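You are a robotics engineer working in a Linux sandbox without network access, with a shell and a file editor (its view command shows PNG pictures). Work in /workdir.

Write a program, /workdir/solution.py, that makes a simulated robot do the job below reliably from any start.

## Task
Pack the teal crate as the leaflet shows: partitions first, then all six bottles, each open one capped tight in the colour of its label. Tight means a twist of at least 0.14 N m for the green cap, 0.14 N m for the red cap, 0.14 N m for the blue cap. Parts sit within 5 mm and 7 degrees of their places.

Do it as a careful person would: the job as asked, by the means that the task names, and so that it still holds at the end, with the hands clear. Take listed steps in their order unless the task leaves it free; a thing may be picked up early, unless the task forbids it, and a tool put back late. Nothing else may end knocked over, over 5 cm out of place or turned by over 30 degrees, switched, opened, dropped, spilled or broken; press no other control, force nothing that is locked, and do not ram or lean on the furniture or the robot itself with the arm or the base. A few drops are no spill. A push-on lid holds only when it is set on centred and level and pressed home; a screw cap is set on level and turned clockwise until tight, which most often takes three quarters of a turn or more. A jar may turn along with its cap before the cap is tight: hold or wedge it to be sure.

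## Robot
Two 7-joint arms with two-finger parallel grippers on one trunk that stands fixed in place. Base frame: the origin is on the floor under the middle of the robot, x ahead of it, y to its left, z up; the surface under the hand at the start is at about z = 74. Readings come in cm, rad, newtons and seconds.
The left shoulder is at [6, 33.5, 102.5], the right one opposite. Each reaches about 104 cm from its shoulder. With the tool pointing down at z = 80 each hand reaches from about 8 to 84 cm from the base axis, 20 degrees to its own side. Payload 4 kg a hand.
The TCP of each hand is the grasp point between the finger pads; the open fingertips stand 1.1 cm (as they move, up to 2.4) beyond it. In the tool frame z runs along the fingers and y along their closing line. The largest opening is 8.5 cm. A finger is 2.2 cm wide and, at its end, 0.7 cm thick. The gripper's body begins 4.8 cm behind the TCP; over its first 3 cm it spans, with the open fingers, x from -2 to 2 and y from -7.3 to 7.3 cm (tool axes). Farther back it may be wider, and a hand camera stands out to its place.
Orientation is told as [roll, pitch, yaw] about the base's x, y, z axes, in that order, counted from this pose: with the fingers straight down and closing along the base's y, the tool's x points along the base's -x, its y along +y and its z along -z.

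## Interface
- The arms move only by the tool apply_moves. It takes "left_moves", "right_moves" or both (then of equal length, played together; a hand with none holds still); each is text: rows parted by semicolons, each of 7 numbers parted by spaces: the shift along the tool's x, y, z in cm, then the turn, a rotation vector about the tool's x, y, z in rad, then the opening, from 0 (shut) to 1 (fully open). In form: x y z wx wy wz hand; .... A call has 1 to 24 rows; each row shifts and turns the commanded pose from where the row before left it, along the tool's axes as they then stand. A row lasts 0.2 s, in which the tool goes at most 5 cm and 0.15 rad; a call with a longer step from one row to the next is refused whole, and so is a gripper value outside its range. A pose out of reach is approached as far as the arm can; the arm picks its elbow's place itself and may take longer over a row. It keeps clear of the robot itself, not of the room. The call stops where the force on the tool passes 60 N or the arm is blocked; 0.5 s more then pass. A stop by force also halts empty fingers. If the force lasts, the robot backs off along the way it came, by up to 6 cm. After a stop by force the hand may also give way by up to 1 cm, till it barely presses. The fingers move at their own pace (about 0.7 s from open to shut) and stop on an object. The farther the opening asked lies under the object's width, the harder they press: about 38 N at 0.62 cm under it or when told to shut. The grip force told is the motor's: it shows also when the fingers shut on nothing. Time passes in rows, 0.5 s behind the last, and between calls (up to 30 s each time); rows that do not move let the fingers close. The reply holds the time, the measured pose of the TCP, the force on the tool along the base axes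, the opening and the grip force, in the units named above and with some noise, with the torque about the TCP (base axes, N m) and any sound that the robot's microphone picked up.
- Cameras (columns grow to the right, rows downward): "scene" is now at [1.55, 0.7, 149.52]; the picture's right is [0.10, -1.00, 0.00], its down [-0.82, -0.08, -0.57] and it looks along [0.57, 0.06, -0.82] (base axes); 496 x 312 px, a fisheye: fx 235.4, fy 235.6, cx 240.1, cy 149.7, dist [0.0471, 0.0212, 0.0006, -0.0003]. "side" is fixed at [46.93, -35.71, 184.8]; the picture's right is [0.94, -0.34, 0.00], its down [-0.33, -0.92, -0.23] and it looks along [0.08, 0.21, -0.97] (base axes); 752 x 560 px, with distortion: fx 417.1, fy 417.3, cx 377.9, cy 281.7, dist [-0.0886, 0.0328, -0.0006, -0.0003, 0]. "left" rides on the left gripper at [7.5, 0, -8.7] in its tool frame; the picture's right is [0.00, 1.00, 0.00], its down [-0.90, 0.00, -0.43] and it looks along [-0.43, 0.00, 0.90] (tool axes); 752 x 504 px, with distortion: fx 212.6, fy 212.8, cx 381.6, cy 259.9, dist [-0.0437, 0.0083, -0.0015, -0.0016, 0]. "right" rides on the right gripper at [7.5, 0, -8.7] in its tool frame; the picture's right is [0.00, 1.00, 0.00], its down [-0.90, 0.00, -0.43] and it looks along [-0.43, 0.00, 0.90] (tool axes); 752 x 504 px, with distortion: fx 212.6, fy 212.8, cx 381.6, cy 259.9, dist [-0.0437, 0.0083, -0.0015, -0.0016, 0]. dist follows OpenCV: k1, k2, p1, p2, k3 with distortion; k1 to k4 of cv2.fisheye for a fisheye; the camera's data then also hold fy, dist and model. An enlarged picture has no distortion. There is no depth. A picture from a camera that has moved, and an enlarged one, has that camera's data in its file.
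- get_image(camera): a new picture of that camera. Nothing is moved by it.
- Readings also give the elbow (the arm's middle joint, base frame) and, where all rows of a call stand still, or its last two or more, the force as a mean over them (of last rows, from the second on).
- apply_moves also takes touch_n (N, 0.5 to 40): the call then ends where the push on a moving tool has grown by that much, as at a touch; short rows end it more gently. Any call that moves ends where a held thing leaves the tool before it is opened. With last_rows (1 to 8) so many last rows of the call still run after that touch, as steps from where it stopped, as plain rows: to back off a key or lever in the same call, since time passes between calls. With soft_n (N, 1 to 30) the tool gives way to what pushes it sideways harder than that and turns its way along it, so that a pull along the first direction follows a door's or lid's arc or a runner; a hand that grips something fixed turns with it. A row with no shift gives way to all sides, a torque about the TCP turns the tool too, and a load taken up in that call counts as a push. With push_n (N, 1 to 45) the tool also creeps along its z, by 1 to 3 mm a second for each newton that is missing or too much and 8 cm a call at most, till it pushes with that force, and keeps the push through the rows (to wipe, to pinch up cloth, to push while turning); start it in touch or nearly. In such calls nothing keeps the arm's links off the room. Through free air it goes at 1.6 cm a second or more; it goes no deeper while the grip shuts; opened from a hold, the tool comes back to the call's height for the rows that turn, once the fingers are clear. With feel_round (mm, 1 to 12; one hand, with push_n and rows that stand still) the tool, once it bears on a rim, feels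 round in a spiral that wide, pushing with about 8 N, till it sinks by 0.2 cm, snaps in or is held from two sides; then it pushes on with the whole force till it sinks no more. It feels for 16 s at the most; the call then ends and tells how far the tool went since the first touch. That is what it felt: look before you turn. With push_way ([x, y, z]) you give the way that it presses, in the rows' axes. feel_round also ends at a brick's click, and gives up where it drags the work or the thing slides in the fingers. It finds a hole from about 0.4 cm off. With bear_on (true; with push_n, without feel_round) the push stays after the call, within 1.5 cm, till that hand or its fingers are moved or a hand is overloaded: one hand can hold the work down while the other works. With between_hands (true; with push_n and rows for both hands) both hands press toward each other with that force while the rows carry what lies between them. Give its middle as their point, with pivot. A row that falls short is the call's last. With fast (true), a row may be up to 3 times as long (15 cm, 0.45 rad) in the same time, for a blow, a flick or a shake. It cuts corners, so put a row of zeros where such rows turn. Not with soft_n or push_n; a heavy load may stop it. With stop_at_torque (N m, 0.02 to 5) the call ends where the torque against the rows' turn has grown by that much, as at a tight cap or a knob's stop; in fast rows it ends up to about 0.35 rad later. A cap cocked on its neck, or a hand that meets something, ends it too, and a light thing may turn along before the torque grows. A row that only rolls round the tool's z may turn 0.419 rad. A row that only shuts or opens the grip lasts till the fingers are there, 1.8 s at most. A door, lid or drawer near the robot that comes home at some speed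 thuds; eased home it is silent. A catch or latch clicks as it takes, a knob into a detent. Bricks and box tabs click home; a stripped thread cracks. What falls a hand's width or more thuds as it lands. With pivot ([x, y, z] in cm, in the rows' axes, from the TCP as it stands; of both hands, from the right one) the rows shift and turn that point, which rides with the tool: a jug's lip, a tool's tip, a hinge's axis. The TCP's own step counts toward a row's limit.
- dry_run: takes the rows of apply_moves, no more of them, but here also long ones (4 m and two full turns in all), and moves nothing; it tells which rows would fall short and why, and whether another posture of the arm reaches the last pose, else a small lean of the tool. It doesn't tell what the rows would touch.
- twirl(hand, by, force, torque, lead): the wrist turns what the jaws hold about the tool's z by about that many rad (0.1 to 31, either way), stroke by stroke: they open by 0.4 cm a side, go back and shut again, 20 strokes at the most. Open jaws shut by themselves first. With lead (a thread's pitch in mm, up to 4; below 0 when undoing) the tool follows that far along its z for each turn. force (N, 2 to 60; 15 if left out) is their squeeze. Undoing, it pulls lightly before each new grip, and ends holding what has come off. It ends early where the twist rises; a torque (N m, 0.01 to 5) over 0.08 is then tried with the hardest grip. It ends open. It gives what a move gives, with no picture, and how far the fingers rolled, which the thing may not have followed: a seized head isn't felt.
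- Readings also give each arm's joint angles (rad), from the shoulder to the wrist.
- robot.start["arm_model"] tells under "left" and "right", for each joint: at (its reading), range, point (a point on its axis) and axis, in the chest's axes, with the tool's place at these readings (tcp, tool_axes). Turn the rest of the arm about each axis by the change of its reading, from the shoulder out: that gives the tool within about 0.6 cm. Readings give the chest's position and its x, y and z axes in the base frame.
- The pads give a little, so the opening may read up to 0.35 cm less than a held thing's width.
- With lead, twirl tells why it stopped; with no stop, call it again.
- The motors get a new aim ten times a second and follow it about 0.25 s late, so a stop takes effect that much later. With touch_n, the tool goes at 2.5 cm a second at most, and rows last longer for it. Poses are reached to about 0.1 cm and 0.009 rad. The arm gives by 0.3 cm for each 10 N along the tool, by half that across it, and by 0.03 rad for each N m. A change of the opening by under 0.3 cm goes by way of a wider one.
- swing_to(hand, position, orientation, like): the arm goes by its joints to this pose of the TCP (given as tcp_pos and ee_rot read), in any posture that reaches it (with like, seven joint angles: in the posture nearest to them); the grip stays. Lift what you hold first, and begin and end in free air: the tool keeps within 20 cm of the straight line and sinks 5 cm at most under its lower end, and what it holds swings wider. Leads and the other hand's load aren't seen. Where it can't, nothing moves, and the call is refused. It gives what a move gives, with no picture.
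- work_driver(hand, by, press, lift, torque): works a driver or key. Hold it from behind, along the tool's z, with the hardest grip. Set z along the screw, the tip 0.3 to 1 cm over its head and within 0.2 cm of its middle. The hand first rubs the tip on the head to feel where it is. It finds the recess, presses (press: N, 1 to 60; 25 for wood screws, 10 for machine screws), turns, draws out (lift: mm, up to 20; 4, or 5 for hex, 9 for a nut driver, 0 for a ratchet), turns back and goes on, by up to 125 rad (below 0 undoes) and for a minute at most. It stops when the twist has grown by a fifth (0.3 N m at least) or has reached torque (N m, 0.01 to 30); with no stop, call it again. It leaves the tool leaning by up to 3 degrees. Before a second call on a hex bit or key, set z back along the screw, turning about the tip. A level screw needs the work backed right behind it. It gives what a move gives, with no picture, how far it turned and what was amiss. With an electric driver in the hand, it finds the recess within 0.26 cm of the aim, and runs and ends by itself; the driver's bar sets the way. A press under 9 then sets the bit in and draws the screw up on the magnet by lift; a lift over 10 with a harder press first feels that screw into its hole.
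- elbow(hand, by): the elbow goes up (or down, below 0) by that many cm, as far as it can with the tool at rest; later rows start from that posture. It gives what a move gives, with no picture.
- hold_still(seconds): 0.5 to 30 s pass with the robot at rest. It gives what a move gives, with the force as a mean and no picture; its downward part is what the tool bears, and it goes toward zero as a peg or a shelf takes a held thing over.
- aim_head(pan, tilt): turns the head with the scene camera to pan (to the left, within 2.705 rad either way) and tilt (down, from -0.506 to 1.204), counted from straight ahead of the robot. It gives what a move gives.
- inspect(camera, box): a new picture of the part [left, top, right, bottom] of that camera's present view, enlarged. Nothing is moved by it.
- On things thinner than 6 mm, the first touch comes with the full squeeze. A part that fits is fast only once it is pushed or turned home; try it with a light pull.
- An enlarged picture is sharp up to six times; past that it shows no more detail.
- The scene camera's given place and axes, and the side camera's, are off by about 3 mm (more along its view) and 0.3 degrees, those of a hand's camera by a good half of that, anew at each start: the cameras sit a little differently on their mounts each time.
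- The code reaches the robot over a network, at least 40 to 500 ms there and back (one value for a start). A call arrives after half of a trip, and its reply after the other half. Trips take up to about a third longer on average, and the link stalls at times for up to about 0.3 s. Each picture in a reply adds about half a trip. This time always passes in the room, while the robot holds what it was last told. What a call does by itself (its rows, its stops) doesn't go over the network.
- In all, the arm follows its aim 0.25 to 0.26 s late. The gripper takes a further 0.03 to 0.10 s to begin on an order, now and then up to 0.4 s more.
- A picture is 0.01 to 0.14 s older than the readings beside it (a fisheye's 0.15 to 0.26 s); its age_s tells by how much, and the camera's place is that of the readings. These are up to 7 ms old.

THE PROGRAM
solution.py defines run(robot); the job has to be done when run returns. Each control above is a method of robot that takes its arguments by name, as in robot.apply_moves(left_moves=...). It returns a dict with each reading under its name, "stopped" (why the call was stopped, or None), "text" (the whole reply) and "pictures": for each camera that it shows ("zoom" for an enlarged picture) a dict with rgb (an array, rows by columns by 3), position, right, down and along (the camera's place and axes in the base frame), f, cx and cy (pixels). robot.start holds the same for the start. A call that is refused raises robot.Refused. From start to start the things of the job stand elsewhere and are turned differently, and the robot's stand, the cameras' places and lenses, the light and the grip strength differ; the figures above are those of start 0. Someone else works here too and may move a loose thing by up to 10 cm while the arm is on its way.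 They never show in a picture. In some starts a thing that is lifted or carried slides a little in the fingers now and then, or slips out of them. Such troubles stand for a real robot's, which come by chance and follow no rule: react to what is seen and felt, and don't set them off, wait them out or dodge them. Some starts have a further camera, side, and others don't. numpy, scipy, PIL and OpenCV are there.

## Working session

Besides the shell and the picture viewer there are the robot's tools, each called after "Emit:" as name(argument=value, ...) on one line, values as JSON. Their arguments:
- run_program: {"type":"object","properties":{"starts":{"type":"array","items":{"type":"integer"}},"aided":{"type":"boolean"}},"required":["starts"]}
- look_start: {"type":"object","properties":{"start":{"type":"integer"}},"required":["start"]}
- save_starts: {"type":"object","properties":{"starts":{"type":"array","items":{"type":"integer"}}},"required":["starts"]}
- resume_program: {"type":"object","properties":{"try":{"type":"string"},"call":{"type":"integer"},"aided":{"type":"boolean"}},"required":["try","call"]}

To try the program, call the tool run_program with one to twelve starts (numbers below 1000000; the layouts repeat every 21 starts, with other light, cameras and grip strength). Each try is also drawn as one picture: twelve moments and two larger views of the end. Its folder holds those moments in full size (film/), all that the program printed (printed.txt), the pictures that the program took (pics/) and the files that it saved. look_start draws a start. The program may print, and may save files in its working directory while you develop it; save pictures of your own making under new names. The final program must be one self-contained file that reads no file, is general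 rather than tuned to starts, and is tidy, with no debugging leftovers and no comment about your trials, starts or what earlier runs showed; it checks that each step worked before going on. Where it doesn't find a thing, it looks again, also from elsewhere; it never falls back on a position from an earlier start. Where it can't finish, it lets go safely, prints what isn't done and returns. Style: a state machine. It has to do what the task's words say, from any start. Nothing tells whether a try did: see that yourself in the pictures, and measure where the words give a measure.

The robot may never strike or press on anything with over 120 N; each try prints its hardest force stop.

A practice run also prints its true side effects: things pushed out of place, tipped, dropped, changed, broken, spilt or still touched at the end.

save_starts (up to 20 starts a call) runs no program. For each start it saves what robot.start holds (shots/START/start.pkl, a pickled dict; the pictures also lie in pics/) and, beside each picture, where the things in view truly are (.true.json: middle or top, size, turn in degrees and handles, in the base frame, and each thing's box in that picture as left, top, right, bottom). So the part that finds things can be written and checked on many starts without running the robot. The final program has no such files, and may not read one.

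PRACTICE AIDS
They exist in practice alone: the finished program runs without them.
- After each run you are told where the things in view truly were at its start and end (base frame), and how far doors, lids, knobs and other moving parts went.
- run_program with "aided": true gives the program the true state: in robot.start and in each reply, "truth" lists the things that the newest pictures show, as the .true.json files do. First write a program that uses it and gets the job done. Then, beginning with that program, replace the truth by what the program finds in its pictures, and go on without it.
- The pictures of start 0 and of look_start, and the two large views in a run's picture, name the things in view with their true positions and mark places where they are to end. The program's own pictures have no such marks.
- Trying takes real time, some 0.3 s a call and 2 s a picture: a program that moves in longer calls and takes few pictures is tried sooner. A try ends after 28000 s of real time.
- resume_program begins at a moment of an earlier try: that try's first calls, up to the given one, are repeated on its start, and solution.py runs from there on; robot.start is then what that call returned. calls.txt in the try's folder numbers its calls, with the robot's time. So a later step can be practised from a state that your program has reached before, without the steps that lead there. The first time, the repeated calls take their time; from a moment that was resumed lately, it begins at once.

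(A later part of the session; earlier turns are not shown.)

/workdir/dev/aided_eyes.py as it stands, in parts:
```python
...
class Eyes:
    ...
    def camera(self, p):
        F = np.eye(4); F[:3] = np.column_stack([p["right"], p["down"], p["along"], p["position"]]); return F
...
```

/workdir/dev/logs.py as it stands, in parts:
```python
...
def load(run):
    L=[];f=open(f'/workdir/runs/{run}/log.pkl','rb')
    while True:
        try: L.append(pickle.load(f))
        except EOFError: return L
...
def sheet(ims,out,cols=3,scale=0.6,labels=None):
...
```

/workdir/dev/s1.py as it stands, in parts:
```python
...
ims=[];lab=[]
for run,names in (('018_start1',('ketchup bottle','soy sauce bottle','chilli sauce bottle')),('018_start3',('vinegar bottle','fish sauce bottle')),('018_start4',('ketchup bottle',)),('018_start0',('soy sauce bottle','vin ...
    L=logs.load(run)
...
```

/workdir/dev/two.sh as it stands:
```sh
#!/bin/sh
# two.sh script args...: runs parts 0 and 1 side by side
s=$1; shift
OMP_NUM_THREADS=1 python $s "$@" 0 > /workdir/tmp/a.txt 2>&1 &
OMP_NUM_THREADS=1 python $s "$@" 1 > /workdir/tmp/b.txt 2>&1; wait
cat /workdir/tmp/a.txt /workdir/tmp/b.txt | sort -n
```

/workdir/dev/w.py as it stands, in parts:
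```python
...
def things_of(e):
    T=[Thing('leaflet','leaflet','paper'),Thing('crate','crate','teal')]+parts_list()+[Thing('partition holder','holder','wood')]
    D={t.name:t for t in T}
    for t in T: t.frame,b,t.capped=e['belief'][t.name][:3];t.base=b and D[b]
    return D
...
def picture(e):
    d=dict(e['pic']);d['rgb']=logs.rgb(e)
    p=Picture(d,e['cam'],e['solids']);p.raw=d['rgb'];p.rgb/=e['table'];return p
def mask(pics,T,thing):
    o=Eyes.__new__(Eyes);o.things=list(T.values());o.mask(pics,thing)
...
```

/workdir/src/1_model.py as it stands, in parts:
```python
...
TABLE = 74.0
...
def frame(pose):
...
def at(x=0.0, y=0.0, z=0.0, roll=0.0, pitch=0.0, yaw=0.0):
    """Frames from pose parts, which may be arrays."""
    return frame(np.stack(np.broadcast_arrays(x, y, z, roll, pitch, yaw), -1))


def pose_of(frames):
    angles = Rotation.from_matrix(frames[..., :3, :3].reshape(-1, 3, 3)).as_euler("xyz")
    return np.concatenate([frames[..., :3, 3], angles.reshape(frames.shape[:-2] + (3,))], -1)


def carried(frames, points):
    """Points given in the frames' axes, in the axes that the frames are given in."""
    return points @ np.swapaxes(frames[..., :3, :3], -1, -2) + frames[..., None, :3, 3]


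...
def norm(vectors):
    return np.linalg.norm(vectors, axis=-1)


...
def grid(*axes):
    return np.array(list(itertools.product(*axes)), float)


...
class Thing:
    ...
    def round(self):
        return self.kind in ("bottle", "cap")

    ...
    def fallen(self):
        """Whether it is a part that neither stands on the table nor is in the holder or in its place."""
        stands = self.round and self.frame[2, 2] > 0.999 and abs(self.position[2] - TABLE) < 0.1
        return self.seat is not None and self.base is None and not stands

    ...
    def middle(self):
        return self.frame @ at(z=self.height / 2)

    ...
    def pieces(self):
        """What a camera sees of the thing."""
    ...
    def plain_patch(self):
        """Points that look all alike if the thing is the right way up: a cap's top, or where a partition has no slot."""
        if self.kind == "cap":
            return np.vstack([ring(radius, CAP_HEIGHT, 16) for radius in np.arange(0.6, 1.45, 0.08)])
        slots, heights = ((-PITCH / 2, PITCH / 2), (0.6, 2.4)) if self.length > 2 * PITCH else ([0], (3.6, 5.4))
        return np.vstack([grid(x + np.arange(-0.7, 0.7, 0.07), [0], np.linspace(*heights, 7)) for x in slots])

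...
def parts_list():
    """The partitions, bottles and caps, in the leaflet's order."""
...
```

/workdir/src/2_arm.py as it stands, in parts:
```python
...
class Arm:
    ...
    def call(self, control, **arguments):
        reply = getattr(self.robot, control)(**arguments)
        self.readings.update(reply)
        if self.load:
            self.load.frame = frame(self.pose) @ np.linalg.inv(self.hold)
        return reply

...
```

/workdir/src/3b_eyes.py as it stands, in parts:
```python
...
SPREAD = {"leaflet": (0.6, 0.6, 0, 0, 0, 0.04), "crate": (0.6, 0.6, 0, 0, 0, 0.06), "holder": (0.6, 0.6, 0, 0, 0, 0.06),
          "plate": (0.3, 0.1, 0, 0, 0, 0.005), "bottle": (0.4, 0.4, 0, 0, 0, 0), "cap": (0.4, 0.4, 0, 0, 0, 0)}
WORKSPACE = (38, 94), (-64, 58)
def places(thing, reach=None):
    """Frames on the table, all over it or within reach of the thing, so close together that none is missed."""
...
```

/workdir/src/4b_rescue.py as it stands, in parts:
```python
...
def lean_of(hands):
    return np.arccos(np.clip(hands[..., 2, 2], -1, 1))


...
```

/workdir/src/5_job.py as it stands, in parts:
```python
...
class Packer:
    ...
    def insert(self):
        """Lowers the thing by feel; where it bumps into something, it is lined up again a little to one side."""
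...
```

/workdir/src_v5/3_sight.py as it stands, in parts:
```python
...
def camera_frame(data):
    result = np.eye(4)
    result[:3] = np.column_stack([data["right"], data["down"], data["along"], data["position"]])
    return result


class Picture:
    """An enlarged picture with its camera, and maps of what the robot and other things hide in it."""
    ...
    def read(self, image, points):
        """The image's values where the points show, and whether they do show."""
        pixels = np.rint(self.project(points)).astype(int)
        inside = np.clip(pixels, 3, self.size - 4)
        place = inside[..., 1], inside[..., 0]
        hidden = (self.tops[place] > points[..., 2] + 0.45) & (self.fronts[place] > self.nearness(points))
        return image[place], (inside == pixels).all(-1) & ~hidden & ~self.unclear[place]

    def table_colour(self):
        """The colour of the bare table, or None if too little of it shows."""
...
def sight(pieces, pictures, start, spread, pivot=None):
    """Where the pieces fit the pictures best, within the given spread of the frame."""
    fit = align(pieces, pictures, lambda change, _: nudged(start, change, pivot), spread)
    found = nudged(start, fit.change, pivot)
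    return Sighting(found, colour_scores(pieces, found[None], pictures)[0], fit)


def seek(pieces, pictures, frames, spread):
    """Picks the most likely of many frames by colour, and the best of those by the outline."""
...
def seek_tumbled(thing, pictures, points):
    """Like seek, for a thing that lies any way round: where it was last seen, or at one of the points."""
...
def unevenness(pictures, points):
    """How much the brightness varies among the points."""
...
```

View /workdir/runs/025_start151/film.png

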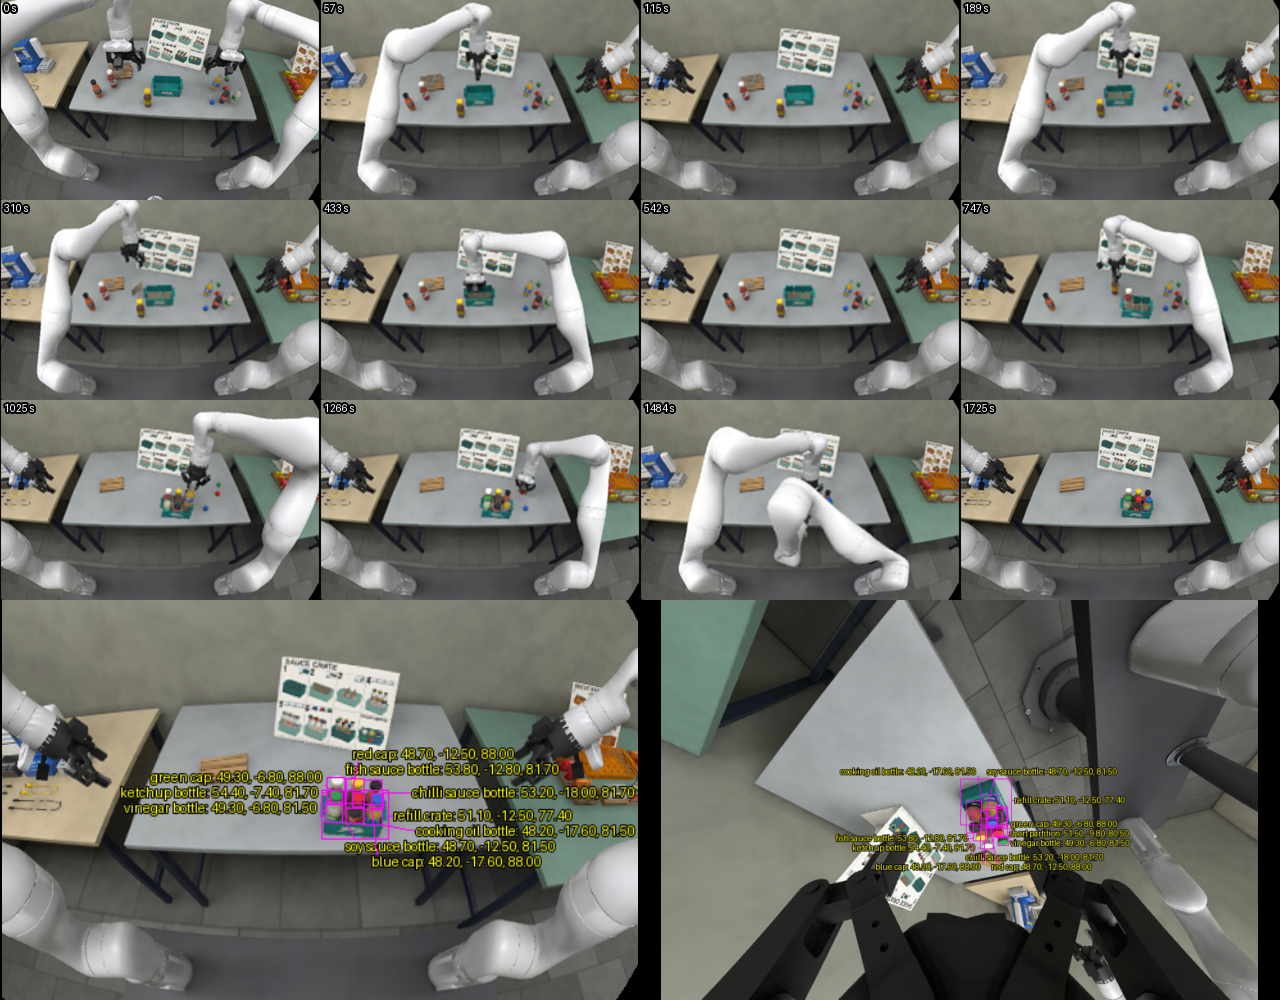

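View /workdir/runs/025_start153/film.png

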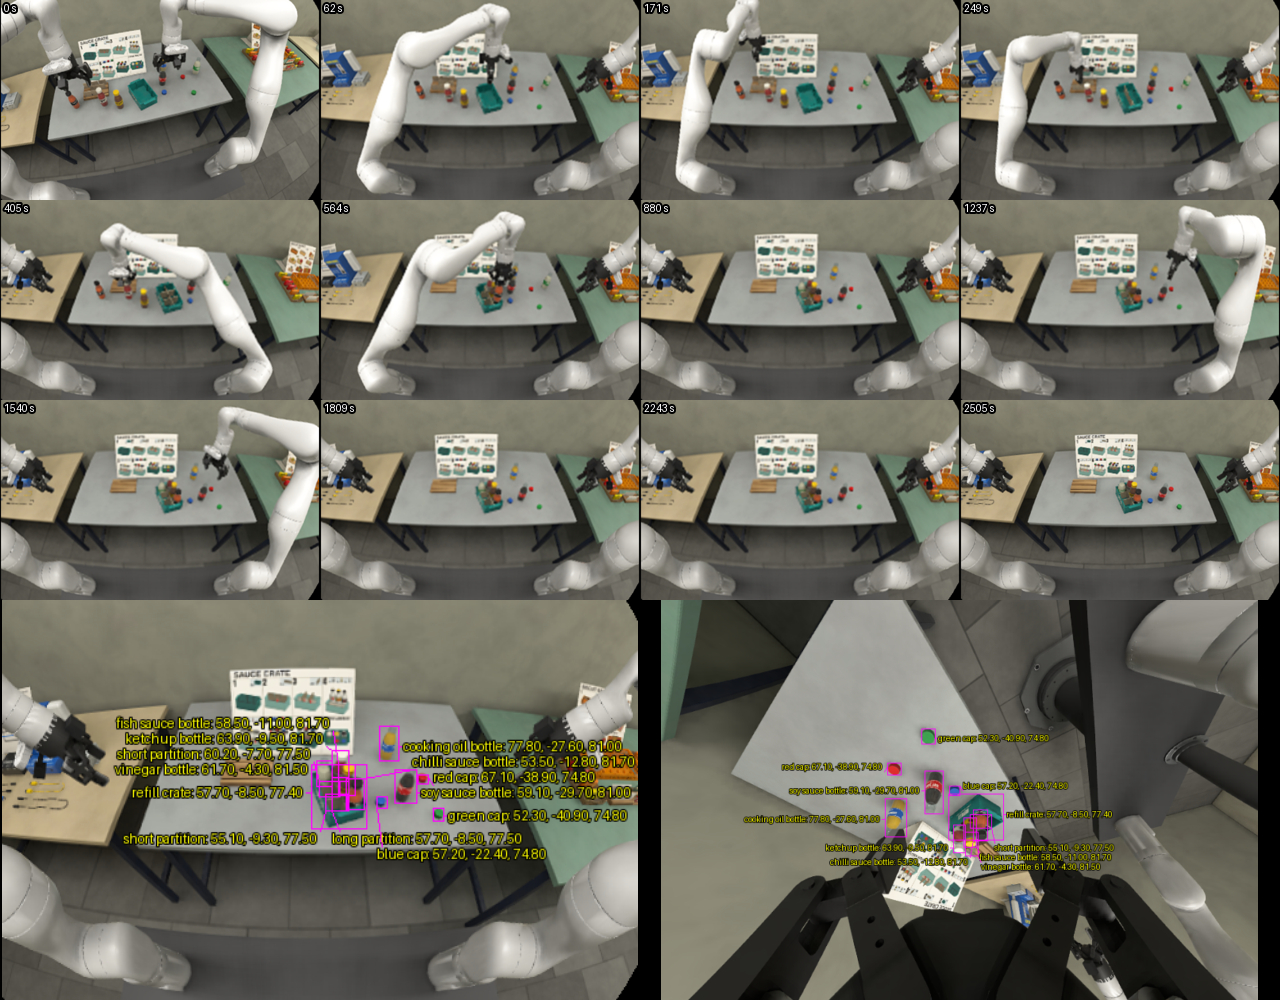

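```bash
cd /workdir; cat runs/025_start153/pics/007_zoom.json; echo; awk '$2>690 && $2<900' runs/025_start153/calls.txt | cut -c1-150; ls runs/025_start153/pics | grep png | tr '\n' ' ' | cut -c1-6000 | tail -c 2600
```

```text
{"position": [1.94, 0.01, 149.97], "right": [0.0007, -1.0, 0.0], "down": [-0.7839, -0.0005, -0.6209], "along": [0.6209, 0.0004, -0.7839], "f": 473.5, "cx": 43.7, "cy": 279.5, "age_s": 0.158}
331 692.2 s apply_moves
332 692.6 s inspect
333 693.3 s inspect
334 694.0 s inspect
335 698.5 s apply_moves
336 699.9 s apply_moves
337 702.0 s apply_moves
338 703.7 s apply_moves
339 704.8 s apply_moves
340 708.2 s swing_to
341 708.6 s inspect
342 709.3 s inspect
343 709.9 s inspect
344 710.6 s inspect
345 719.5 s inspect
346 720.1 s inspect
347 720.8 s inspect
348 721.5 s inspect
349 731.2 s swing_to
350 731.6 s inspect
351 738.4 s swing_to
352 738.9 s inspect
353 745.9 s swing_to
354 746.4 s inspect
355 762.7 s swing_to
356 765.8 s swing_to
357 766.2 s inspect
358 773.9 s swing_to
359 776.9 s swing_to
360 777.4 s inspect
361 784.2 s swing_to
362 784.6 s inspect
363 791.7 s swing_to
364 792.1 s inspect
365 808.7 s swing_to
366 809.1 s inspect
367 816.6 s swing_to
368 817.0 s inspect
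369 823.9 s swing_to
370 824.3 s inspect
371 831.4 s swing_to
372 831.8 s inspect
373 847.9 s swing_to
374 850.0 s swing_to
375 850.4 s inspect
376 856.8 s swing_to
377 859.0 s swing_to
378 859.4 s inspect
379 866.9 s swing_to
380 870.8 s swing_to
381 871.2 s inspect
382 879.7 s swing_to
383 882.7 s swing_to
384 883.1 s inspect
385 889.9 s swing_to
386 890.4 s inspect
387 897.4 s swing_to
388 897.9 s inspect
70_zoom.png 378_zoom.png 379_zoom.png 380_zoom.png 381_zoom.png 382_zoom.png 383_zoom.png 384_zoom.png 385_zoom.png 387_zoom.png 390_zoom.png 392_zoom.png 395_zoom.png 398_zoom.png 401_zoom.png 403_zoom.png 405_zoom.png 407_zoom.png 409_zoom.png 412_zoom.png 415_zoom.png 418_zoom.png 421_zoom.png 425_zoom.png 427_zoom.png 429_zoom.png 431_zoom.png 435_zoom.png 438_zoom.png 442_zoom.png 443_zoom.png 444_zoom.png 445_zoom.png 446_zoom.png 447_zoom.png 448_zoom.png 449_zoom.png 451_zoom.png 454_zoom.png 456_zoom.png 459_zoom.png 462_zoom.png 464_zoom.png 467_zoom.png 469_zoom.png 471_zoom.png 473_zoom.png 475_zoom.png 479_zoom.png 482_zoom.png 485_zoom.png 488_zoom.png 490_zoom.png 492_zoom.png 495_zoom.png 498_zoom.png 501_zoom.png 505_zoom.png 506_zoom.png 507_zoom.png 508_zoom.png 509_zoom.png 510_zoom.png 511_zoom.png 512_zoom.png 515_zoom.png 517_zoom.png 519_zoom.png 522_zoom.png 525_zoom.png 527_zoom.png 529_zoom.png 532_zoom.png 534_zoom.png 536_zoom.png 538_zoom.png 541_zoom.png 544_zoom.png 546_zoom.png 549_zoom.png 551_zoom.png 554_zoom.png 557_zoom.png 559_zoom.png 561_zoom.png 564_zoom.png 567_zoom.png 570_zoom.png 574_zoom.png 575_zoom.png 576_zoom.png 577_zoom.png 578_zoom.png 579_zoom.png 580_zoom.png 581_zoom.png 583_zoom.png 585_zoom.png 588_zoom.png 591_zoom.png 594_zoom.png 596_zoom.png 598_zoom.png 600_zoom.png 602_zoom.png 604_zoom.png 607_zoom.png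 610_zoom.png 613_zoom.png 616_zoom.png 619_zoom.png 621_zoom.png 623_zoom.png 626_zoom.png 629_zoom.png 632_zoom.png 636_zoom.png 637_zoom.png 638_zoom.png 639_zoom.png 640_zoom.png 641_zoom.png 642_zoom.png 643_zoom.png 645_zoom.png 647_zoom.png 649_zoom.png 653_zoom.png 656_zoom.png 658_zoom.png 660_zoom.png 662_zoom.png 664_zoom.png 666_zoom.png 668_zoom.png 671_zoom.png 675_zoom.png 678_zoom.png 681_zoom.png 683_zoom.png 685_zoom.png 687_zoom.png 690_zoom.png 693_zoom.png 697_zoom.png 698_zoom.png 699_zoom.png 700_zoom.png 701_zoom.png 703_zoom.png 704_zoom.png 705_zoom.png 707_zoom.png 709_zoom.png 711_zoom.png 714_zoom.png 717_zoom.png 719_zoom.png 721_zoom.png 723_zoom.png 725_zoom.png 728_zoom.png 730_zoom.png 733_zoom.png 736_zoom.png 739_zoom.png 742_zoom.png 744_zoom.png 746_zoom.png 748_zoom.png 751_zoom.png 755_zoom.png 759_zoom.png 760_zoom.png 761_zoom.png 762_zoom.png 763_zoom.png 764_zoom.png 765_zoom.png 766_zoom.png 768_zoom.png 770_zoom.png 772_zoom.png 775_zoom.png 778_zoom.png 780_zoom.png 782_zoom.png 785_zoom.png 787_zoom.png 789_zoom.png 791_zoom.png 794_zoom.png 797_zoom.png 800_zoom.png 803_zoom.png 805_zoom.png 807_zoom.png 809_zoom.png 812_zoom.png 816_zoom.png 
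```

```bash
cd /workdir; awk '$2>235 && $2<660' runs/025_start151/calls.txt | cut -c1-110 | awk '{printf "%s|", $0} END {print ""}' | sed 's/ s apply_moves/m/g; s/ s inspect/I/g; s/ s swing_to/S/g; s/ s hold_still/h/g'; cat dev/mont.py dev/logs.py
```

```text
104 245.3S|105 246.2m|106 246.4I|107 246.9I|108 247.3I|109 256.5S|110 263.9S|111 264.8m|112 265.1I|113 265.5I|114 273.7S|115 273.9I|116 274.2I|117 274.5I|118 274.9I|119 282.1S|120 282.3I|121 289.2S|122 289.4I|123 296.2S|124 296.4I|125 309.9S|126 310.1I|127 310.4I|128 313.7m|129 313.9I|130 315.1m|131 318.4m|132 319.3m|133 320.5h|134 321.4m|135 322.6h|136 323.7m|137 327.8m|138 329.7m|139 331.3m|140 334.5S|141 337.4S|142 343.0S|143 344.9m|144 345.1I|145 345.5I|146 347.4m|147 351.2m|148 352.1m|149 353.3h|150 354.2m|151 355.4h|152 356.3m|153 357.5h|154 358.7m|155 359.8m|156 362.9m|157 368.7S|158 370.2m|159 375.4S|160 378.3S|161 380.7S|162 380.9I|163 381.3I|164 386.3m|165 386.5I|166 386.9I|167 387.2I|168 387.7I|169 389.0m|170 390.5m|171 391.4m|172 392.8h|173 397.1m|174 399.3m|175 401.2m|176 401.4I|177 401.7I|178 402.1I|179 402.6I|180 403.9m|181 405.0m|182 405.9m|183 407.1h|184 408.0m|185 409.2h|186 410.1m|187 411.3h|188 412.2m|189 416.6m|190 418.9m|191 420.8m|192 421.0I|193 421.3I|194 421.6I|195 422.1I|196 423.4m|197 424.5m|198 425.4m|199 426.6h|200 427.6m|201 428.9h|202 433.2m|203 435.6m|204 437.6m|205 437.7I|206 438.1I|207 438.4I|208 438.9I|209 440.3m|210 441.4m|211 442.3m|212 443.5h|213 444.4m|214 445.6h|215 446.5m|216 447.7h|217 450.4m|218 451.4m|219 451.6I|220 452.0I|221 452.3I|222 452.8I|223 454.0m|224 455.1m|225 456.0m|226 457.2h|227 458.1m|228 459.3h|229 463.7m|230 466.1m|231 468.0m|232 468.2I|233 468.5I|234 468.9I|235 469.4I|236 470.6m|237 471.7m|238 472.6m|239 473.8h|240 478.1m|241 480.6m|242 482.5m|243 482.7I|244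 483.0I|245 483.4I|246 483.9I|247 485.1m|248 486.3m|249 487.2m|250 488.4h|251 489.3m|252 490.5h|253 494.8m|254 497.3m|255 499.2m|256 499.4I|257 499.8I|258 500.1I|259 500.5I|260 501.8m|261 502.9m|262 503.8m|263 505.0h|264 505.9m|265 507.1h|266 510.2m|267 511.3m|268 514.0m|269 515.0S|270 516.9m|271 522.0m|272 523.9m|273 525.2m|274 527.5m|275 529.0m|276 529.9m|277 541.4S|278 541.6I|279 542.0I|280 542.3I|281 542.6I|282 561.5S|283 562.4m|284 562.6I|285 563.0I|286 563.4I|287 572.2S|288 580.7S|289 580.9I|290 581.2I|291 582.8I|292 585.0m|293 585.3I|294 586.5m|295 589.8m|296 590.7m|297 591.9h|298 593.1m|299 594.4h|300 596.7m|301 596.9I|302 597.2I|303 604.5m|304 605.5m|305 605.8I|306 606.1I|307 606.4I|308 606.9I|309 607.4I|310 608.2I|311 608.5I|312 610.4I|313 610.8I|314 617.6m|315 619.1m|316 619.3I|317 619.6I|318 620.0I|319 620.5I|320 621.1I|321 622.0I|322 622.3I|323 624.7I|324 625.1I|325 628.6m|326 628.8I|327 629.1I|328 629.5I|329 630.0I|330 631.3m|331 632.8m|332 633.7m|333 634.9h|334 639.2m|335 644.2m|336 645.3m|337 648.1m|338 649.8m|339 650.0I|340 650.5I|341 659.4S|342 659.7I|
import sys
from PIL import Image, ImageDraw
def mont(files,out,cols=2,scale=1.0):
    ims=[Image.open(f).convert('RGB') for f in files]
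    ims=[i.resize((int(i.size[0]*scale),int(i.size[1]*scale)),Image.LANCZOS) for i in ims]
    w=max(i.size[0] for i in ims);h=max(i.size[1] for i in ims)
    o=Image.new('RGB',(w*cols,h*((len(ims)+cols-1)//cols)))
    for k,(i,f) in enumerate(zip(ims,files)):
        o.paste(i,(w*(k%cols),h*(k//cols)));ImageDraw.Draw(o).text((w*(k%cols)+3,h*(k//cols)+3),f.split('/')[-1],fill=(255,0,255))
    o.save(out)
if __name__=='__main__':
    mont(sys.argv[4:],sys.argv[1],int(sys.argv[2]),float(sys.argv[3]))
import pickle,cv2,numpy as np
def load(run):
    L=[];f=open(f'/workdir/runs/{run}/log.pkl','rb')
    while True:
        try: L.append(pickle.load(f))
        except EOFError: return L
def rgb(e): return cv2.imdecode(e['pic']['rgb'],cv2.IMREAD_COLOR)
def sheet(ims,out,cols=3,scale=0.6,labels=None):
    ims=[cv2.resize(i,None,fx=scale,fy=scale,interpolation=cv2.INTER_AREA) for i in ims]
    h=max(i.shape[0] for i in ims);w=max(i.shape[1] for i in ims)
    o=np.zeros((h*((len(ims)+cols-1)//cols),w*cols,3),np.uint8)
    for k,i in enumerate(ims):
        y,x=h*(k//cols),w*(k%cols);o[y:y+i.shape[0],x:x+i.shape[1]]=i
        if labels: cv2.putText(o,labels[k],(x+3,y+14),0,0.45,(255,0,255),1)
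    cv2.imwrite(out,o[...,::-1])
```

```bash
cd /workdir; cat > dev/callpics.py <<'EOF'
"""callpics.py run out cols scale call... : sheet of the zoom pictures of these calls"""
import sys,glob,cv2
sys.path.insert(0,'/workdir/dev');import logs
def table(run):
    calls=[int(l.split()[0]) for l in open(f'/workdir/runs/{run}/calls.txt') if l.split()[3]=='inspect']
    return dict(zip(calls,sorted(glob.glob(f'/workdir/runs/{run}/pics/*_zoom.png'),key=lambda f:int(f.split('/')[-1].split('_')[0]))))
if __name__=='__main__':
    T=table(sys.argv[1]);c=[int(a) for a in sys.argv[5:]]
    logs.sheet([cv2.imread(T[k])[...,::-1] for k in c],sys.argv[2],int(sys.argv[3]),float(sys.argv[4]),[str(k) for k in c])
EOF
python dev/callpics.py 025_start153 tmp/a.png 4 0.5 341 342 343 344 350 352 354 357 360 362 364 366
python dev/callpics.py 025_start151 tmp/b.png 4 0.5 120 122 124 126 129 144 145 165 166 167 168 222 284 285 286 291
```

```text
(no output)
```

View /workdir/tmp/a.png

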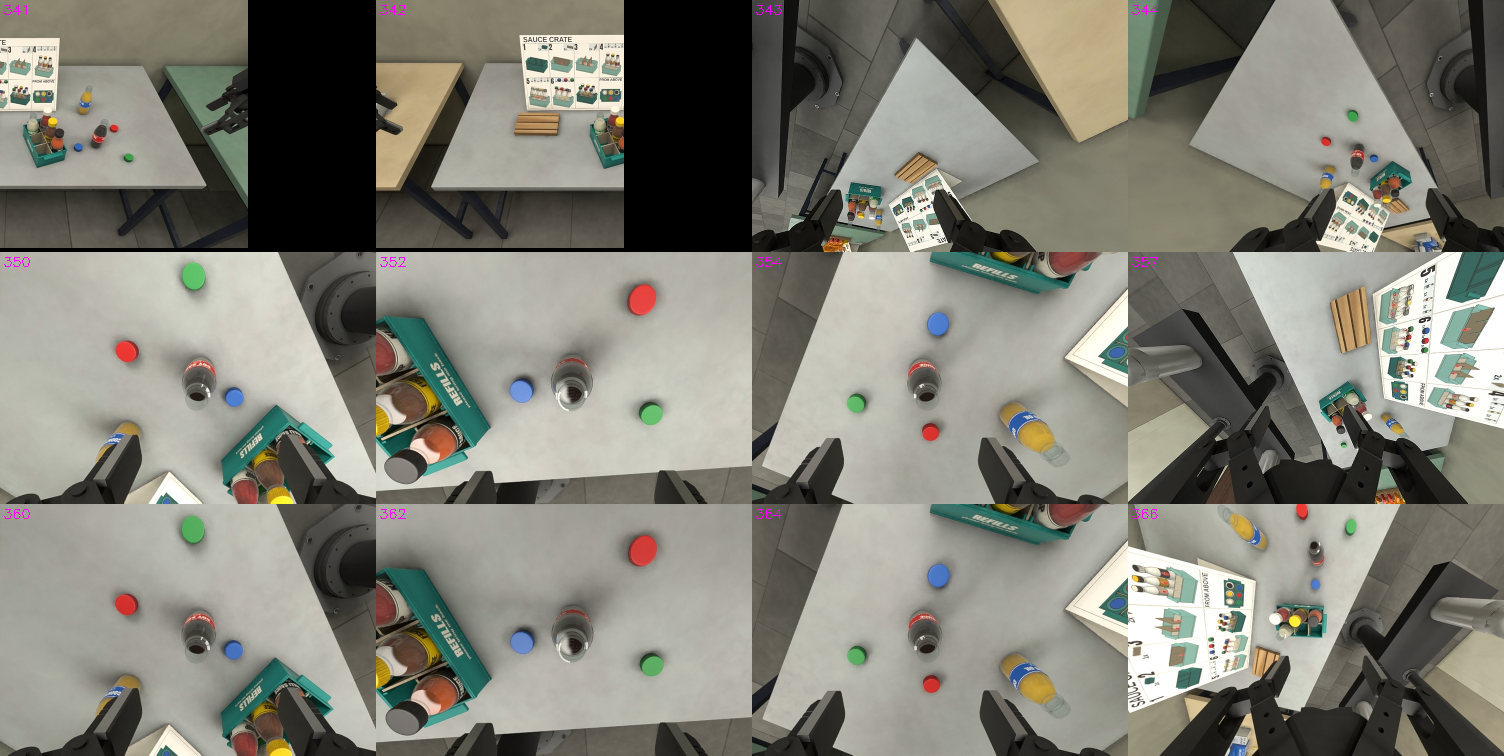

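View /workdir/tmp/b.png

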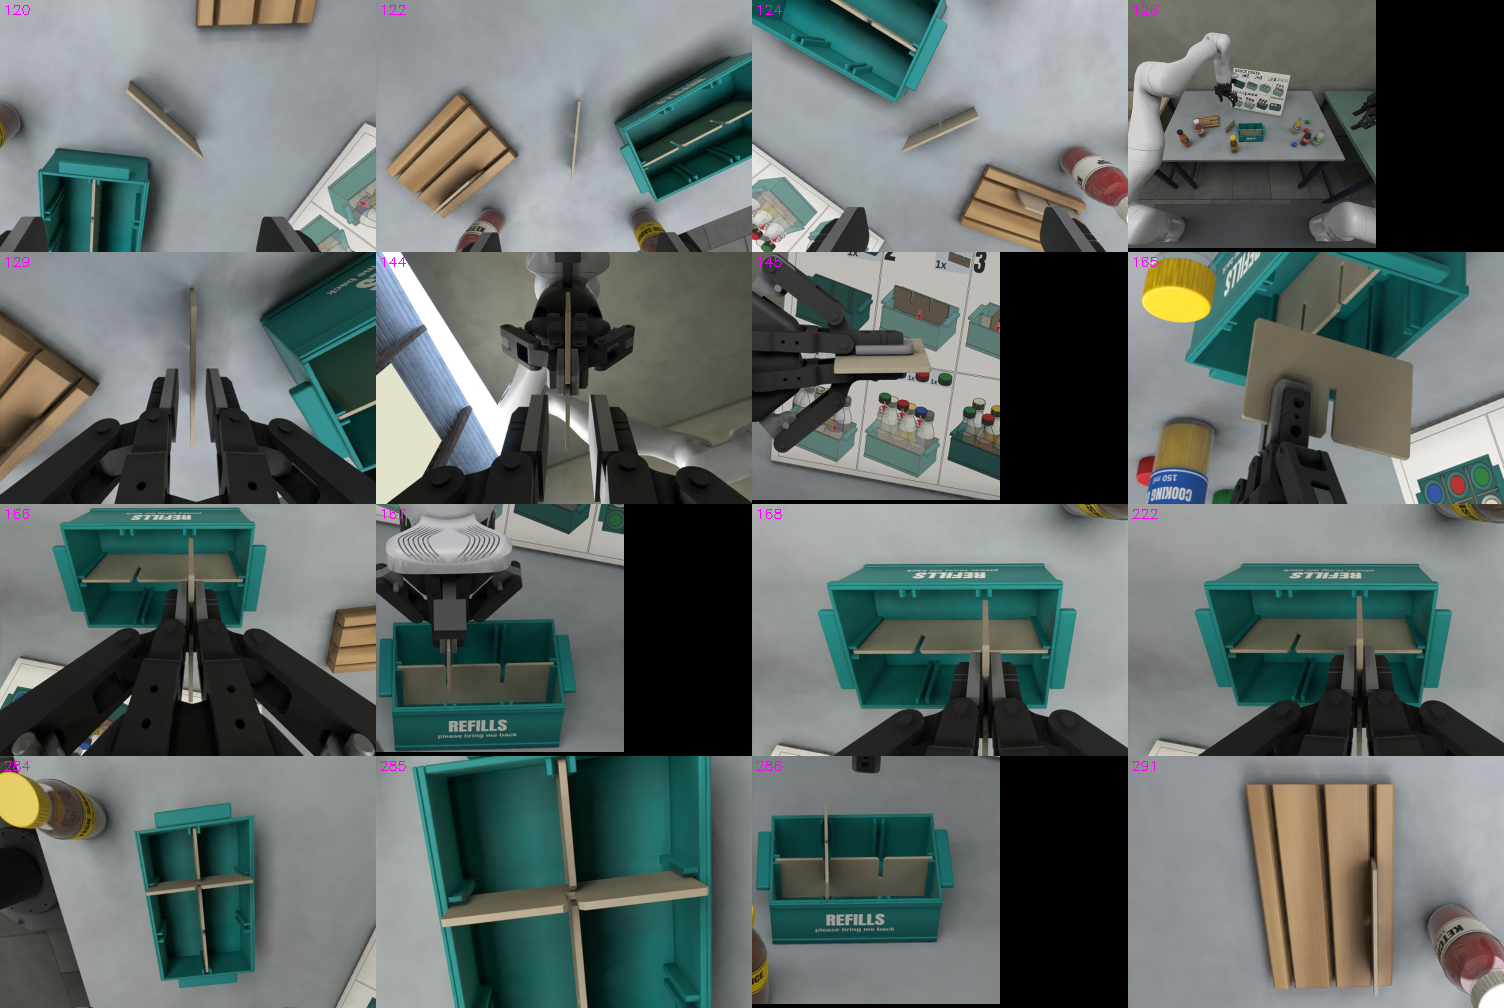

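```bash
cd /workdir; awk '$2>1040 && $2<1180' runs/025_start151/calls.txt | cut -c1-110 | awk '{printf "%s|", $0} END {print ""}' | sed 's/ s apply_moves/m/g; s/ s inspect/I/g; s/ s swing_to/S/g; s/ s hold_still/h/g'; echo; for r in runs/019_* runs/023_*; do awk '/^ *[0-9]+\.[0-9] c[0-9]+ /{st=$3} (st=="release"||st=="look_in_crate") && /see#.*partition:/{printf "%s ", $(NF>0? index($0,"short")?6:5 :0)}' $r/log.txt; done; echo; grep -h -A4 "release \[.*partition" runs/019_start63/log.txt | cut -c1-150
```

```text
609 1044.5m|610 1045.6m|611 1047.7m|612 1049.2m|613 1049.4I|614 1050.0I|615 1050.5I|616 1061.6S|617 1061.8I|618 1062.1I|619 1063.2I|620 1065.7m|621 1065.9I|622 1067.0m|623 1070.3m|624 1071.2m|625 1072.5h|626 1073.4m|627 1074.7h|628 1076.2m|629 1077.4m|630 1080.5m|631 1082.0m|632 1082.9m|633 1094.7S|634 1094.9I|635 1095.2I|636 1095.5I|637 1095.8I|638 1104.0I|639 1104.3I|640 1104.7I|641 1105.0I|642 1112.1S|643 1112.3I|644 1119.0S|645 1119.2I|646 1126.2S|647 1126.5I|648 1134.3S|649 1134.5I|650 1134.8I|651 1135.9I|652 1138.2m|653 1138.4I|654 1139.6m|655 1142.9m|656 1143.8m|657 1145.0h|658 1146.3m|659 1147.5h|660 1147.7I|661 1149.6m|662 1149.8I|663 1150.2I|664 1150.5I|665 1154.5m|666 1154.7I|667 1155.0I|668 1155.4I|669 1158.4m|670 1158.6I|671 1159.0I|672 1159.3I|673 1166.1m|674 1168.4m|675 1168.6I|676 1169.0I|677 1171.2m|678 1171.4I|679 1174.0m|680 1175.0m|681 1176.3m|682 1177.2m|683 1178.4h|

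0.73=0.88*0.83 0.82=0.93*0.88 0.81=0.93*0.88 0.71=0.88*0.81 0.80=0.93*0.86 0.78=0.93*0.85 0.69=0.87*0.80 0.77=0.93*0.84 0.73=0.93*0.79 0.70=0.87*0.81 0.71=0.93*0.76 0.79=0.92*0.85 0.00=0.02*0.03 0.76=0.89*0.85 0.80=0.93*0.86 0.79=0.93*0.85 0.71=0.85*0.83 0.76=0.92*0.83 0.77=0.93*0.83 0.67=0.88*0.76 0.80=0.93*0.87 0.77=0.93*0.83 0.72=0.87*0.83 0.82=0.93*0.88 0.80=0.93*0.86 0.66=0.88*0.75 0.79=0.93*0.86 0.80=0.93*0.86 0.62=0.89*0.70 0.67=0.93*0.73 0.65=0.86*0.76 0.75=0.87*0.86 0.80=0.92*0.87 0.74=0.93*0.80 0.00=0.05*0.05 0.00=0.01*0.03 0.01=0.46*0.03 0.01=0.47*0.03 0.00=0.48*0.01 0.01=0.50*0.02 0.79=0.92*0.86 0.01=0.93*0.01 0.01=0.94*0.02 0.71=0.86*0.82 0.00=0.02*0.02 0.00=0.02*0.02 0.01=0.66*0.01 0.01=0.79*0.01 0.02=0.68*0.03 0.02=0.78*0.03 0.01=0.71*0.02 0.01=0.80*0.02 0.02=0.85*0.02 0.05=0.78*0.06 0.00=0.03*0.03 0.00=0.02*0.03 0.79=0.89*0.89 0.01=0.48*0.02 0.01=0.48*0.02 
  183.0 c71 release [long partition] real 303
   see#31 long partition: ok 0.73=0.88*0.83 n96 [55.71 -3.09 -0.68] err [-0.09  0.01  0.  ] yaw -0.2
     .. left [55.84 -3.13 98.    0.    0.    2.46] cpu 0.1
  188.7 c75 choose_part [long partition] real 310
     .. left [55.84 -3.13 98.    0.    0.    2.46] cpu 0.0
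--
  233.9 c103 release [first short partition] real 386
   see#42 first short partition: ok 0.82=0.93*0.88 n96 [53.61 -1.22  0.89] err [ 0.01 -0.02  0.  ] yaw -0.3
     .. left [55.3   0.8  98.    0.    0.    0.88] cpu 0.1
  239.3 c107 choose_part [first short partition] real 394
     .. left [55.3   0.8  98.    0.    0.    0.88] cpu 0.0
--
  295.9 c137 release [second short partition] real 478
   see#53 second short partition: ok 0.81=0.93*0.88 n96 [57.81 -4.7   0.89] err [ 0.01 -0.    0.  ] yaw -0.3
     .. left [59.43 -2.68 98.   -0.   -0.    4.03] cpu 0.1
  301.5 c141 choose_part [second short partition] real 485
     .. left [59.43 -2.68 98.   -0.   -0.    4.03] cpu 0.0
```

```bash
cd /workdir; python dev/callpics.py 025_start151 tmp/a.png 4 0.5 617 618 619 621 634 637 643 653
```

```text
(no output)
```

View /workdir/tmp/a.png

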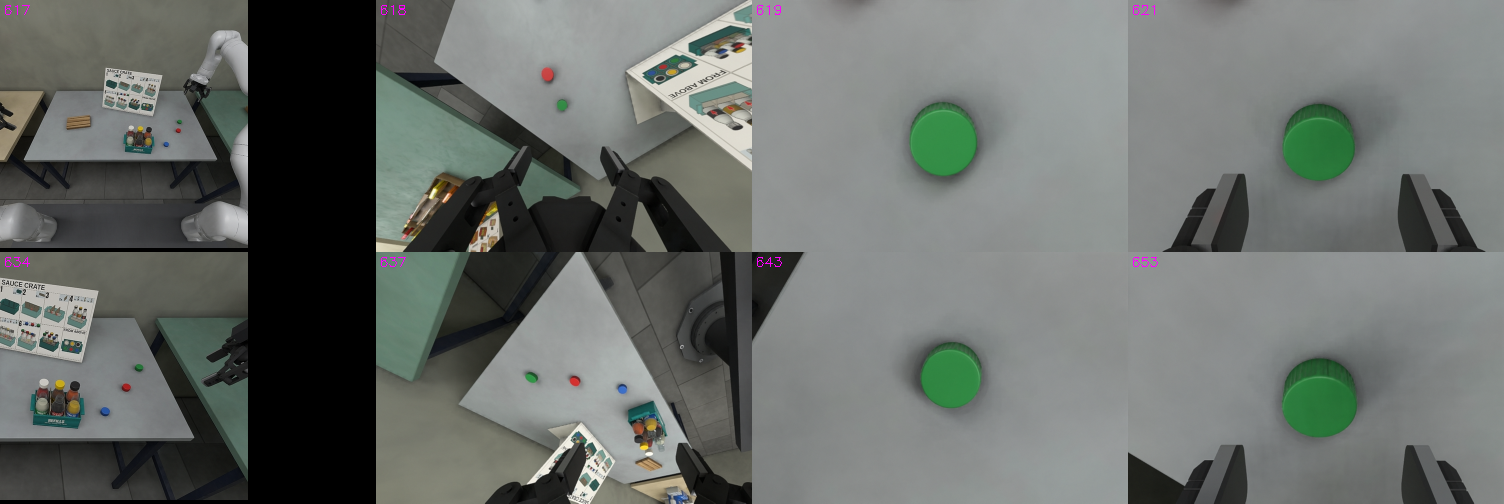

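```bash
cd /workdir; cat dev/b_fallen.py dev/mk_fallen.py | cut -c1-260; cat > tmp/t1.py <<'EOF'
import sys,json;sys.path.insert(0,'/workdir/dev')
from w import *
import callpics
def pic(run,c):
    f=callpics.table(run)[c];d=json.load(open(f.replace('.png','.json')));d['rgb']=cv2.imread(f)[...,::-1]
    p=Picture(d,camera_frame(d),[]);p.raw=d['rgb'].copy();t=p.table_colour();p.rgb/=170 if t is None else t;return p
if __name__=='__main__':
  P={t.name:t for t in parts_list()}
  th=P['soy sauce bottle'];F=at(59.1,-29.7,74)
  for cs in ([350,352,354],[341,344],[341,350,352,354],[341,344,350,352,354]):
    s=sight(th.pieces(),[pic('025_start153',c) for c in cs],F,np.array([.3,.3,.3,.02,.02,.02]));print(cs,s.score,s.colour,s.fit.quality,pose_of(s.frame))
  th=P['first short partition'];pics=[pic('025_start151',c) for c in (120,122,124)]
  pts=np.array([66,13,77])+grid(*[np.linspace(-1,1,17)]*3)*9
  s=seek_tumbled(th,pics,pts);print(s.score,pose_of(s.frame));th.frame=s.frame
  ways=sorted((th.frame,th.frame@at(z=th.height,roll=np.pi)),key=lambda w:-w[2,2])
  for p in pics+[pic('025_start151',115),pic('025_start151',116)]:
    ray=p.camera[:3,3]-th.middle[:3,3];print('facing',(ray@th.frame[:3,1]/norm(ray)).round(2),[round(unevenness([p],carried(w,th.plain_patch())),3) for w in ways])
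    for w in ways:
        c,sh=p.read(p.rgb,carried(w,th.plain_patch()));print('   ',(100*c.mean(1).reshape(20,7).mean(1)).round().astype(int))
EOF
python tmp/t1.py
```

```text
import sys;sys.path.insert(0,'/workdir/dev')
from w import *
E=pickle.load(open('/workdir/tmp/fallen.pkl','rb'))
kind=sys.argv[1];part=int(sys.argv[2]);R={}
S=[(k,c) for k,c in enumerate(E) if c['name'].endswith(kind)]
if kind=='partition': S=[(k,c) for k,c in S if k in (0,9,10,16,17,18,24,26,32,42,49,51,58,59)]
for k,c in S[part::2]:
    e=c['near'][0];T=things_of(e);th=T[c['name']];th.frame=th.base=None;u=c['true']
    if k in (17,42): u=max([t for t in e['seen'] if t['name']==u['name']],key=lambda t:t['tilt'])
    if kind=='partition':
        others=[t for t in e['seen'] if t['name'].endswith('partition') and norm(np.subtract(t['centre'],u['centre']))>0.5]
        for o in T.values():
            if o.kind=='plate' and o is not th:
                t=next(t for t in others if t['name']==TRUE_NAME.get(o.name,o.name));others.remove(t);o.base=None
                o.frame=at(*t['centre'],yaw=np.radians(t['yaw']))@at(roll=np.radians(t['tilt'])*(t['tilt']>60))@at(z=-3)
    far=[picture(x) for x in c['far']];near=[picture(x) for x in c['near']];mask(far+near,T,th);t0=time.process_time()
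    pts=grid(*(np.arange(*s,1.3) for s in WORKSPACE),TABLE+np.arange(0.4,11,1.3))
    a=seek_tumbled(th,far,pts);mid=lambda F:carried(F,np.array([[0,0,th.height/2]]))[0];t1=time.process_time()
    r=3 if th.kind=='cap' else 7
    m=mid(a.frame) if norm(mid(a.frame)-u['centre'])<4 else np.array(u['centre'])
    b=seek_tumbled(th,near,m+grid(*[np.linspace(-r,r,17)]*3))
    tilt=lambda F:np.degrees(np.arccos(np.clip(F[2,2],-1,1)))
    un=[unevenness(near,carried(F,th.plain_patch())) for F in (b.frame,b.frame@at(z=th.height,roll=np.pi))] if th.kind!='bottle' else [0,0]
    print(f"{k:2d} {th.name[:5]} z{u['centre'][2]-74:4.1f} tilt {u['tilt']:3d} | far {a.score:.2f}={a.colour:.2f}*{a.fit.quality:.2f} err {norm(mid(a.frame)-u['centre']):4.1f} t {tilt(a.frame):3.0f} | near {b.score:.2f}={b.colour:.2f}*{b.fit.quality:.2f} err {
    R[k]=(a.frame,b.frame)
pickle.dump(R,open(f'/workdir/tmp/b_fallen_{kind}{part}.pkl','wb'))
import sys,re;sys.path.insert(0,'/workdir/dev')
from w import *
out=[]
for d in sorted(glob.glob('/workdir/runs/020_*')):
    run=os.path.basename(d);L=logs.load(run);G=collections.OrderedDict()
    for e in L:
        if e['tag'].startswith('fallen'): G.setdefault(e['name'],[]).append(e)
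    txt=open(d+'/log.txt').read()
    for name,g in G.items():
        far=[e for e in g if e['tag']=='fallen_far'][:4];near=[e for e in g if e['tag']=='fallen_near'][:-2]
        m=re.search(r'DROP '+name+r' from \[(.*?)\].*?LIES (\{.*?\}) fresh',txt,re.S)
        if not m or not near: continue
        u=eval(m[2]);c=[t for t in near[-1]['seen'] if t['name']==u['name']];u=min(c,key=lambda t:norm(np.subtract(t['centre'],u['centre'])))
        out.append(dict(run=run,name=name,far=far,near=near,true=u,start=np.array(m[1].split(),float)))
pickle.dump(out,open('/workdir/tmp/fallen.pkl','wb'))
for kind in ('partition','bottle','cap'):
    S=[(k,c) for k,c in enumerate(out) if c['name'].endswith(kind)]
    logs.sheet([cv2.resize(logs.rgb(c['near'][0]),(300,200)) for k,c in S],f'/workdir/tmp/f_{kind}.png',6,1.0,[f"{k} {c['name'][:5]} h{c['start'][2]-74:.0f} z{c['true']['centre'][2]-74:.1f} t{c['true']['tilt']}" for k,c in S])
print(len(out),out[0]['true'])
[350, 352, 354] 0.10345315067180678 0.4681870700126706 0.22096541595864025 [ 59.15 -29.76  73.37   0.     0.     0.  ]
[341, 344] 0.4187691242385695 0.7488215516303646 0.5592375424115511 [ 59.67 -29.69  73.5    0.     0.01  -0.  ]
[341, 350, 352, 354] 0.15090431260971676 0.57384102737807 0.2629723310290514 [ 59.09 -29.68  74.13  -0.01   0.03  -0.  ]
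[341, 344, 350, 352, 354] 0.18111172259763472 0.6381795887714887 0.28379428891838926 [ 59.28 -29.76  73.67   0.01  -0.01  -0.  ]
0.41714328415542196 [66.17 11.73 79.6   3.14 -0.   -0.59]
facing -0.16 [np.float32(0.247), np.float32(0.073)]
    [63 64 63 63 61 62 63 61 62 62 63 63 63 63 61 62 63 61 62 61]
    [49 49 49 50 49 49 49 49 48 49 52 56 54 51 51 52 53 51 49 49]
facing -0.0 [np.float32(0.069), np.float32(0.085)]
    [52 53 54 56 56 57 56 55 55 54 54 54 55 56 56 58 60 62 63 64]
    [57 57 56 54 55 55 56 57 59 62 64 67 67 66 64 63 61 59 58 56]
facing 0.23 [np.float32(0.129), np.float32(0.118)]
    [69 68 70 69 70 69 70 69 67 70 68 70 68 70 69 70 70 70 70 71]
    [51 51 50 50 50 53 61 66 67 63 56 52 51 50 50 50 50 50 51 50]
facing 0.46 [0.0, 0.0]
    [71 71 68 68 68 68 64 64 64 64 64 63 63 63 63 62 62 62 62 62]
    [81 81 81 81 81 80 80 80 80 80 80 80 80 79 79 79 79 79 78 77]
facing 0.46 [np.float32(0.029), np.float32(0.122)]
    [64 65 65 64 64 64 65 64 65 64 65 65 64 65 65 66 65 65 65 66]
    [49 49 48 49 48 48 48 48 49 49 49 48 45 45 42 41 39 41 41 41]
```

```bash
cd /workdir; cat > tmp/t2.py <<'EOF'
import sys;sys.path.insert(0,'/workdir/dev')
from w import *
E=pickle.load(open('/workdir/tmp/fallen.pkl','rb'));part=int(sys.argv[1])
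for k,c in [(k,c) for k,c in enumerate(E) if c['name'].endswith('bottle')][part::2]:
    e=c['near'][0];T=things_of(e);th=T[c['name']];th.frame=th.base=None;u=c['true']
    far=[picture(x) for x in c['far']];mask(far,T,th)
    s=seek(th.pieces(),far,places(th),SPREAD['bottle'])
    a=seek_tumbled(th,far,grid(*(np.arange(*s,1.3) for s in WORKSPACE),TABLE+np.arange(0.4,11,1.3)))
    print(f"{k} {th.name[:6]} z {u['centre'][2]-74:.1f} tilt {u['tilt']} upright {s.score:.2f} err {norm(s.frame[:2,3]-u['centre'][:2]):.1f} tumbled {a.score:.2f} t {np.degrees(lean_of(a.frame)):.0f}",flush=True)
EOF
dev/two.sh tmp/t2.py; dev/two.sh dev/b_rescue.py 0 9 17 | cut -c1-220
```

```text
3 ketchu z 7.7 tilt 0 upright 0.26 err 0.2 tumbled 0.14 t 24
4 fish s z 5.6 tilt 63 upright 0.03 err 32.7 tumbled 0.37 t 63
5 chilli z 7.7 tilt 0 upright 0.24 err 0.3 tumbled 0.30 t 1
11 ketchu z 7.5 tilt 0 upright 0.35 err 0.1 tumbled 0.42 t 1
12 chilli z 7.2 tilt 0 upright 0.42 err 0.1 tumbled 0.44 t 0
19 ketchu z 7.2 tilt 0 upright 0.39 err 0.1 tumbled 0.39 t 2
20 chilli z 7.2 tilt 0 upright 0.39 err 0.1 tumbled 0.40 t 2
27 ketchu z 7.7 tilt 0 upright 0.37 err 0.4 tumbled 0.38 t 0
28 fish s z 7.5 tilt 0 upright 0.49 err 0.2 tumbled 0.54 t 1
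29 chilli z 2.3 tilt 90 upright 0.01 err 39.0 tumbled 0.37 t 89
35 ketchu z 7.2 tilt 0 upright 0.34 err 0.1 tumbled 0.38 t 1
36 fish s z 7.2 tilt 42 upright 0.08 err 1.8 tumbled 0.46 t 41
37 chilli z 2.3 tilt 90 upright 0.03 err 21.1 tumbled 0.23 t 91
44 ketchu z 7.3 tilt 6 upright 0.33 err 0.3 tumbled 0.49 t 6
45 fish s z 7.2 tilt 0 upright 0.48 err 0.0 tumbled 0.50 t 0
46 chilli z 2.3 tilt 90 upright 0.02 err 40.1 tumbled 0.36 t 89
52 ketchu z 2.3 tilt 90 upright 0.06 err 2.9 tumbled 0.32 t 93
53 fish s z 7.7 tilt 0 upright 0.33 err 0.4 tumbled 0.45 t 1
54 chilli z 6.0 tilt 58 upright 0.03 err 27.3 tumbled 0.34 t 58
60 ketchu z 7.2 tilt 0 upright 0.39 err 0.1 tumbled 0.41 t 1
61 fish s z 6.3 tilt 54 upright 0.02 err 37.0 tumbled 0.45 t 52
62 chilli z 7.7 tilt 0 upright 0.28 err 0.3 tumbled 0.37 t 2
 0 long  [59.9  5.7 74.2] tilt  90 cpu  0.3 NONE picks 0 drag left 11.7 [50.12  9.73 76.47  0.    0.    1.05] [ 8.31 -3.44] crate [55.77 -3.03 74.  ]
 9 long  [67.4 28.1 77.8] tilt  47 cpu  1.2 NONE picks 0
17 first [62.4 19.4 75.6] tilt 118 cpu  0.0 NONE picks 0
```

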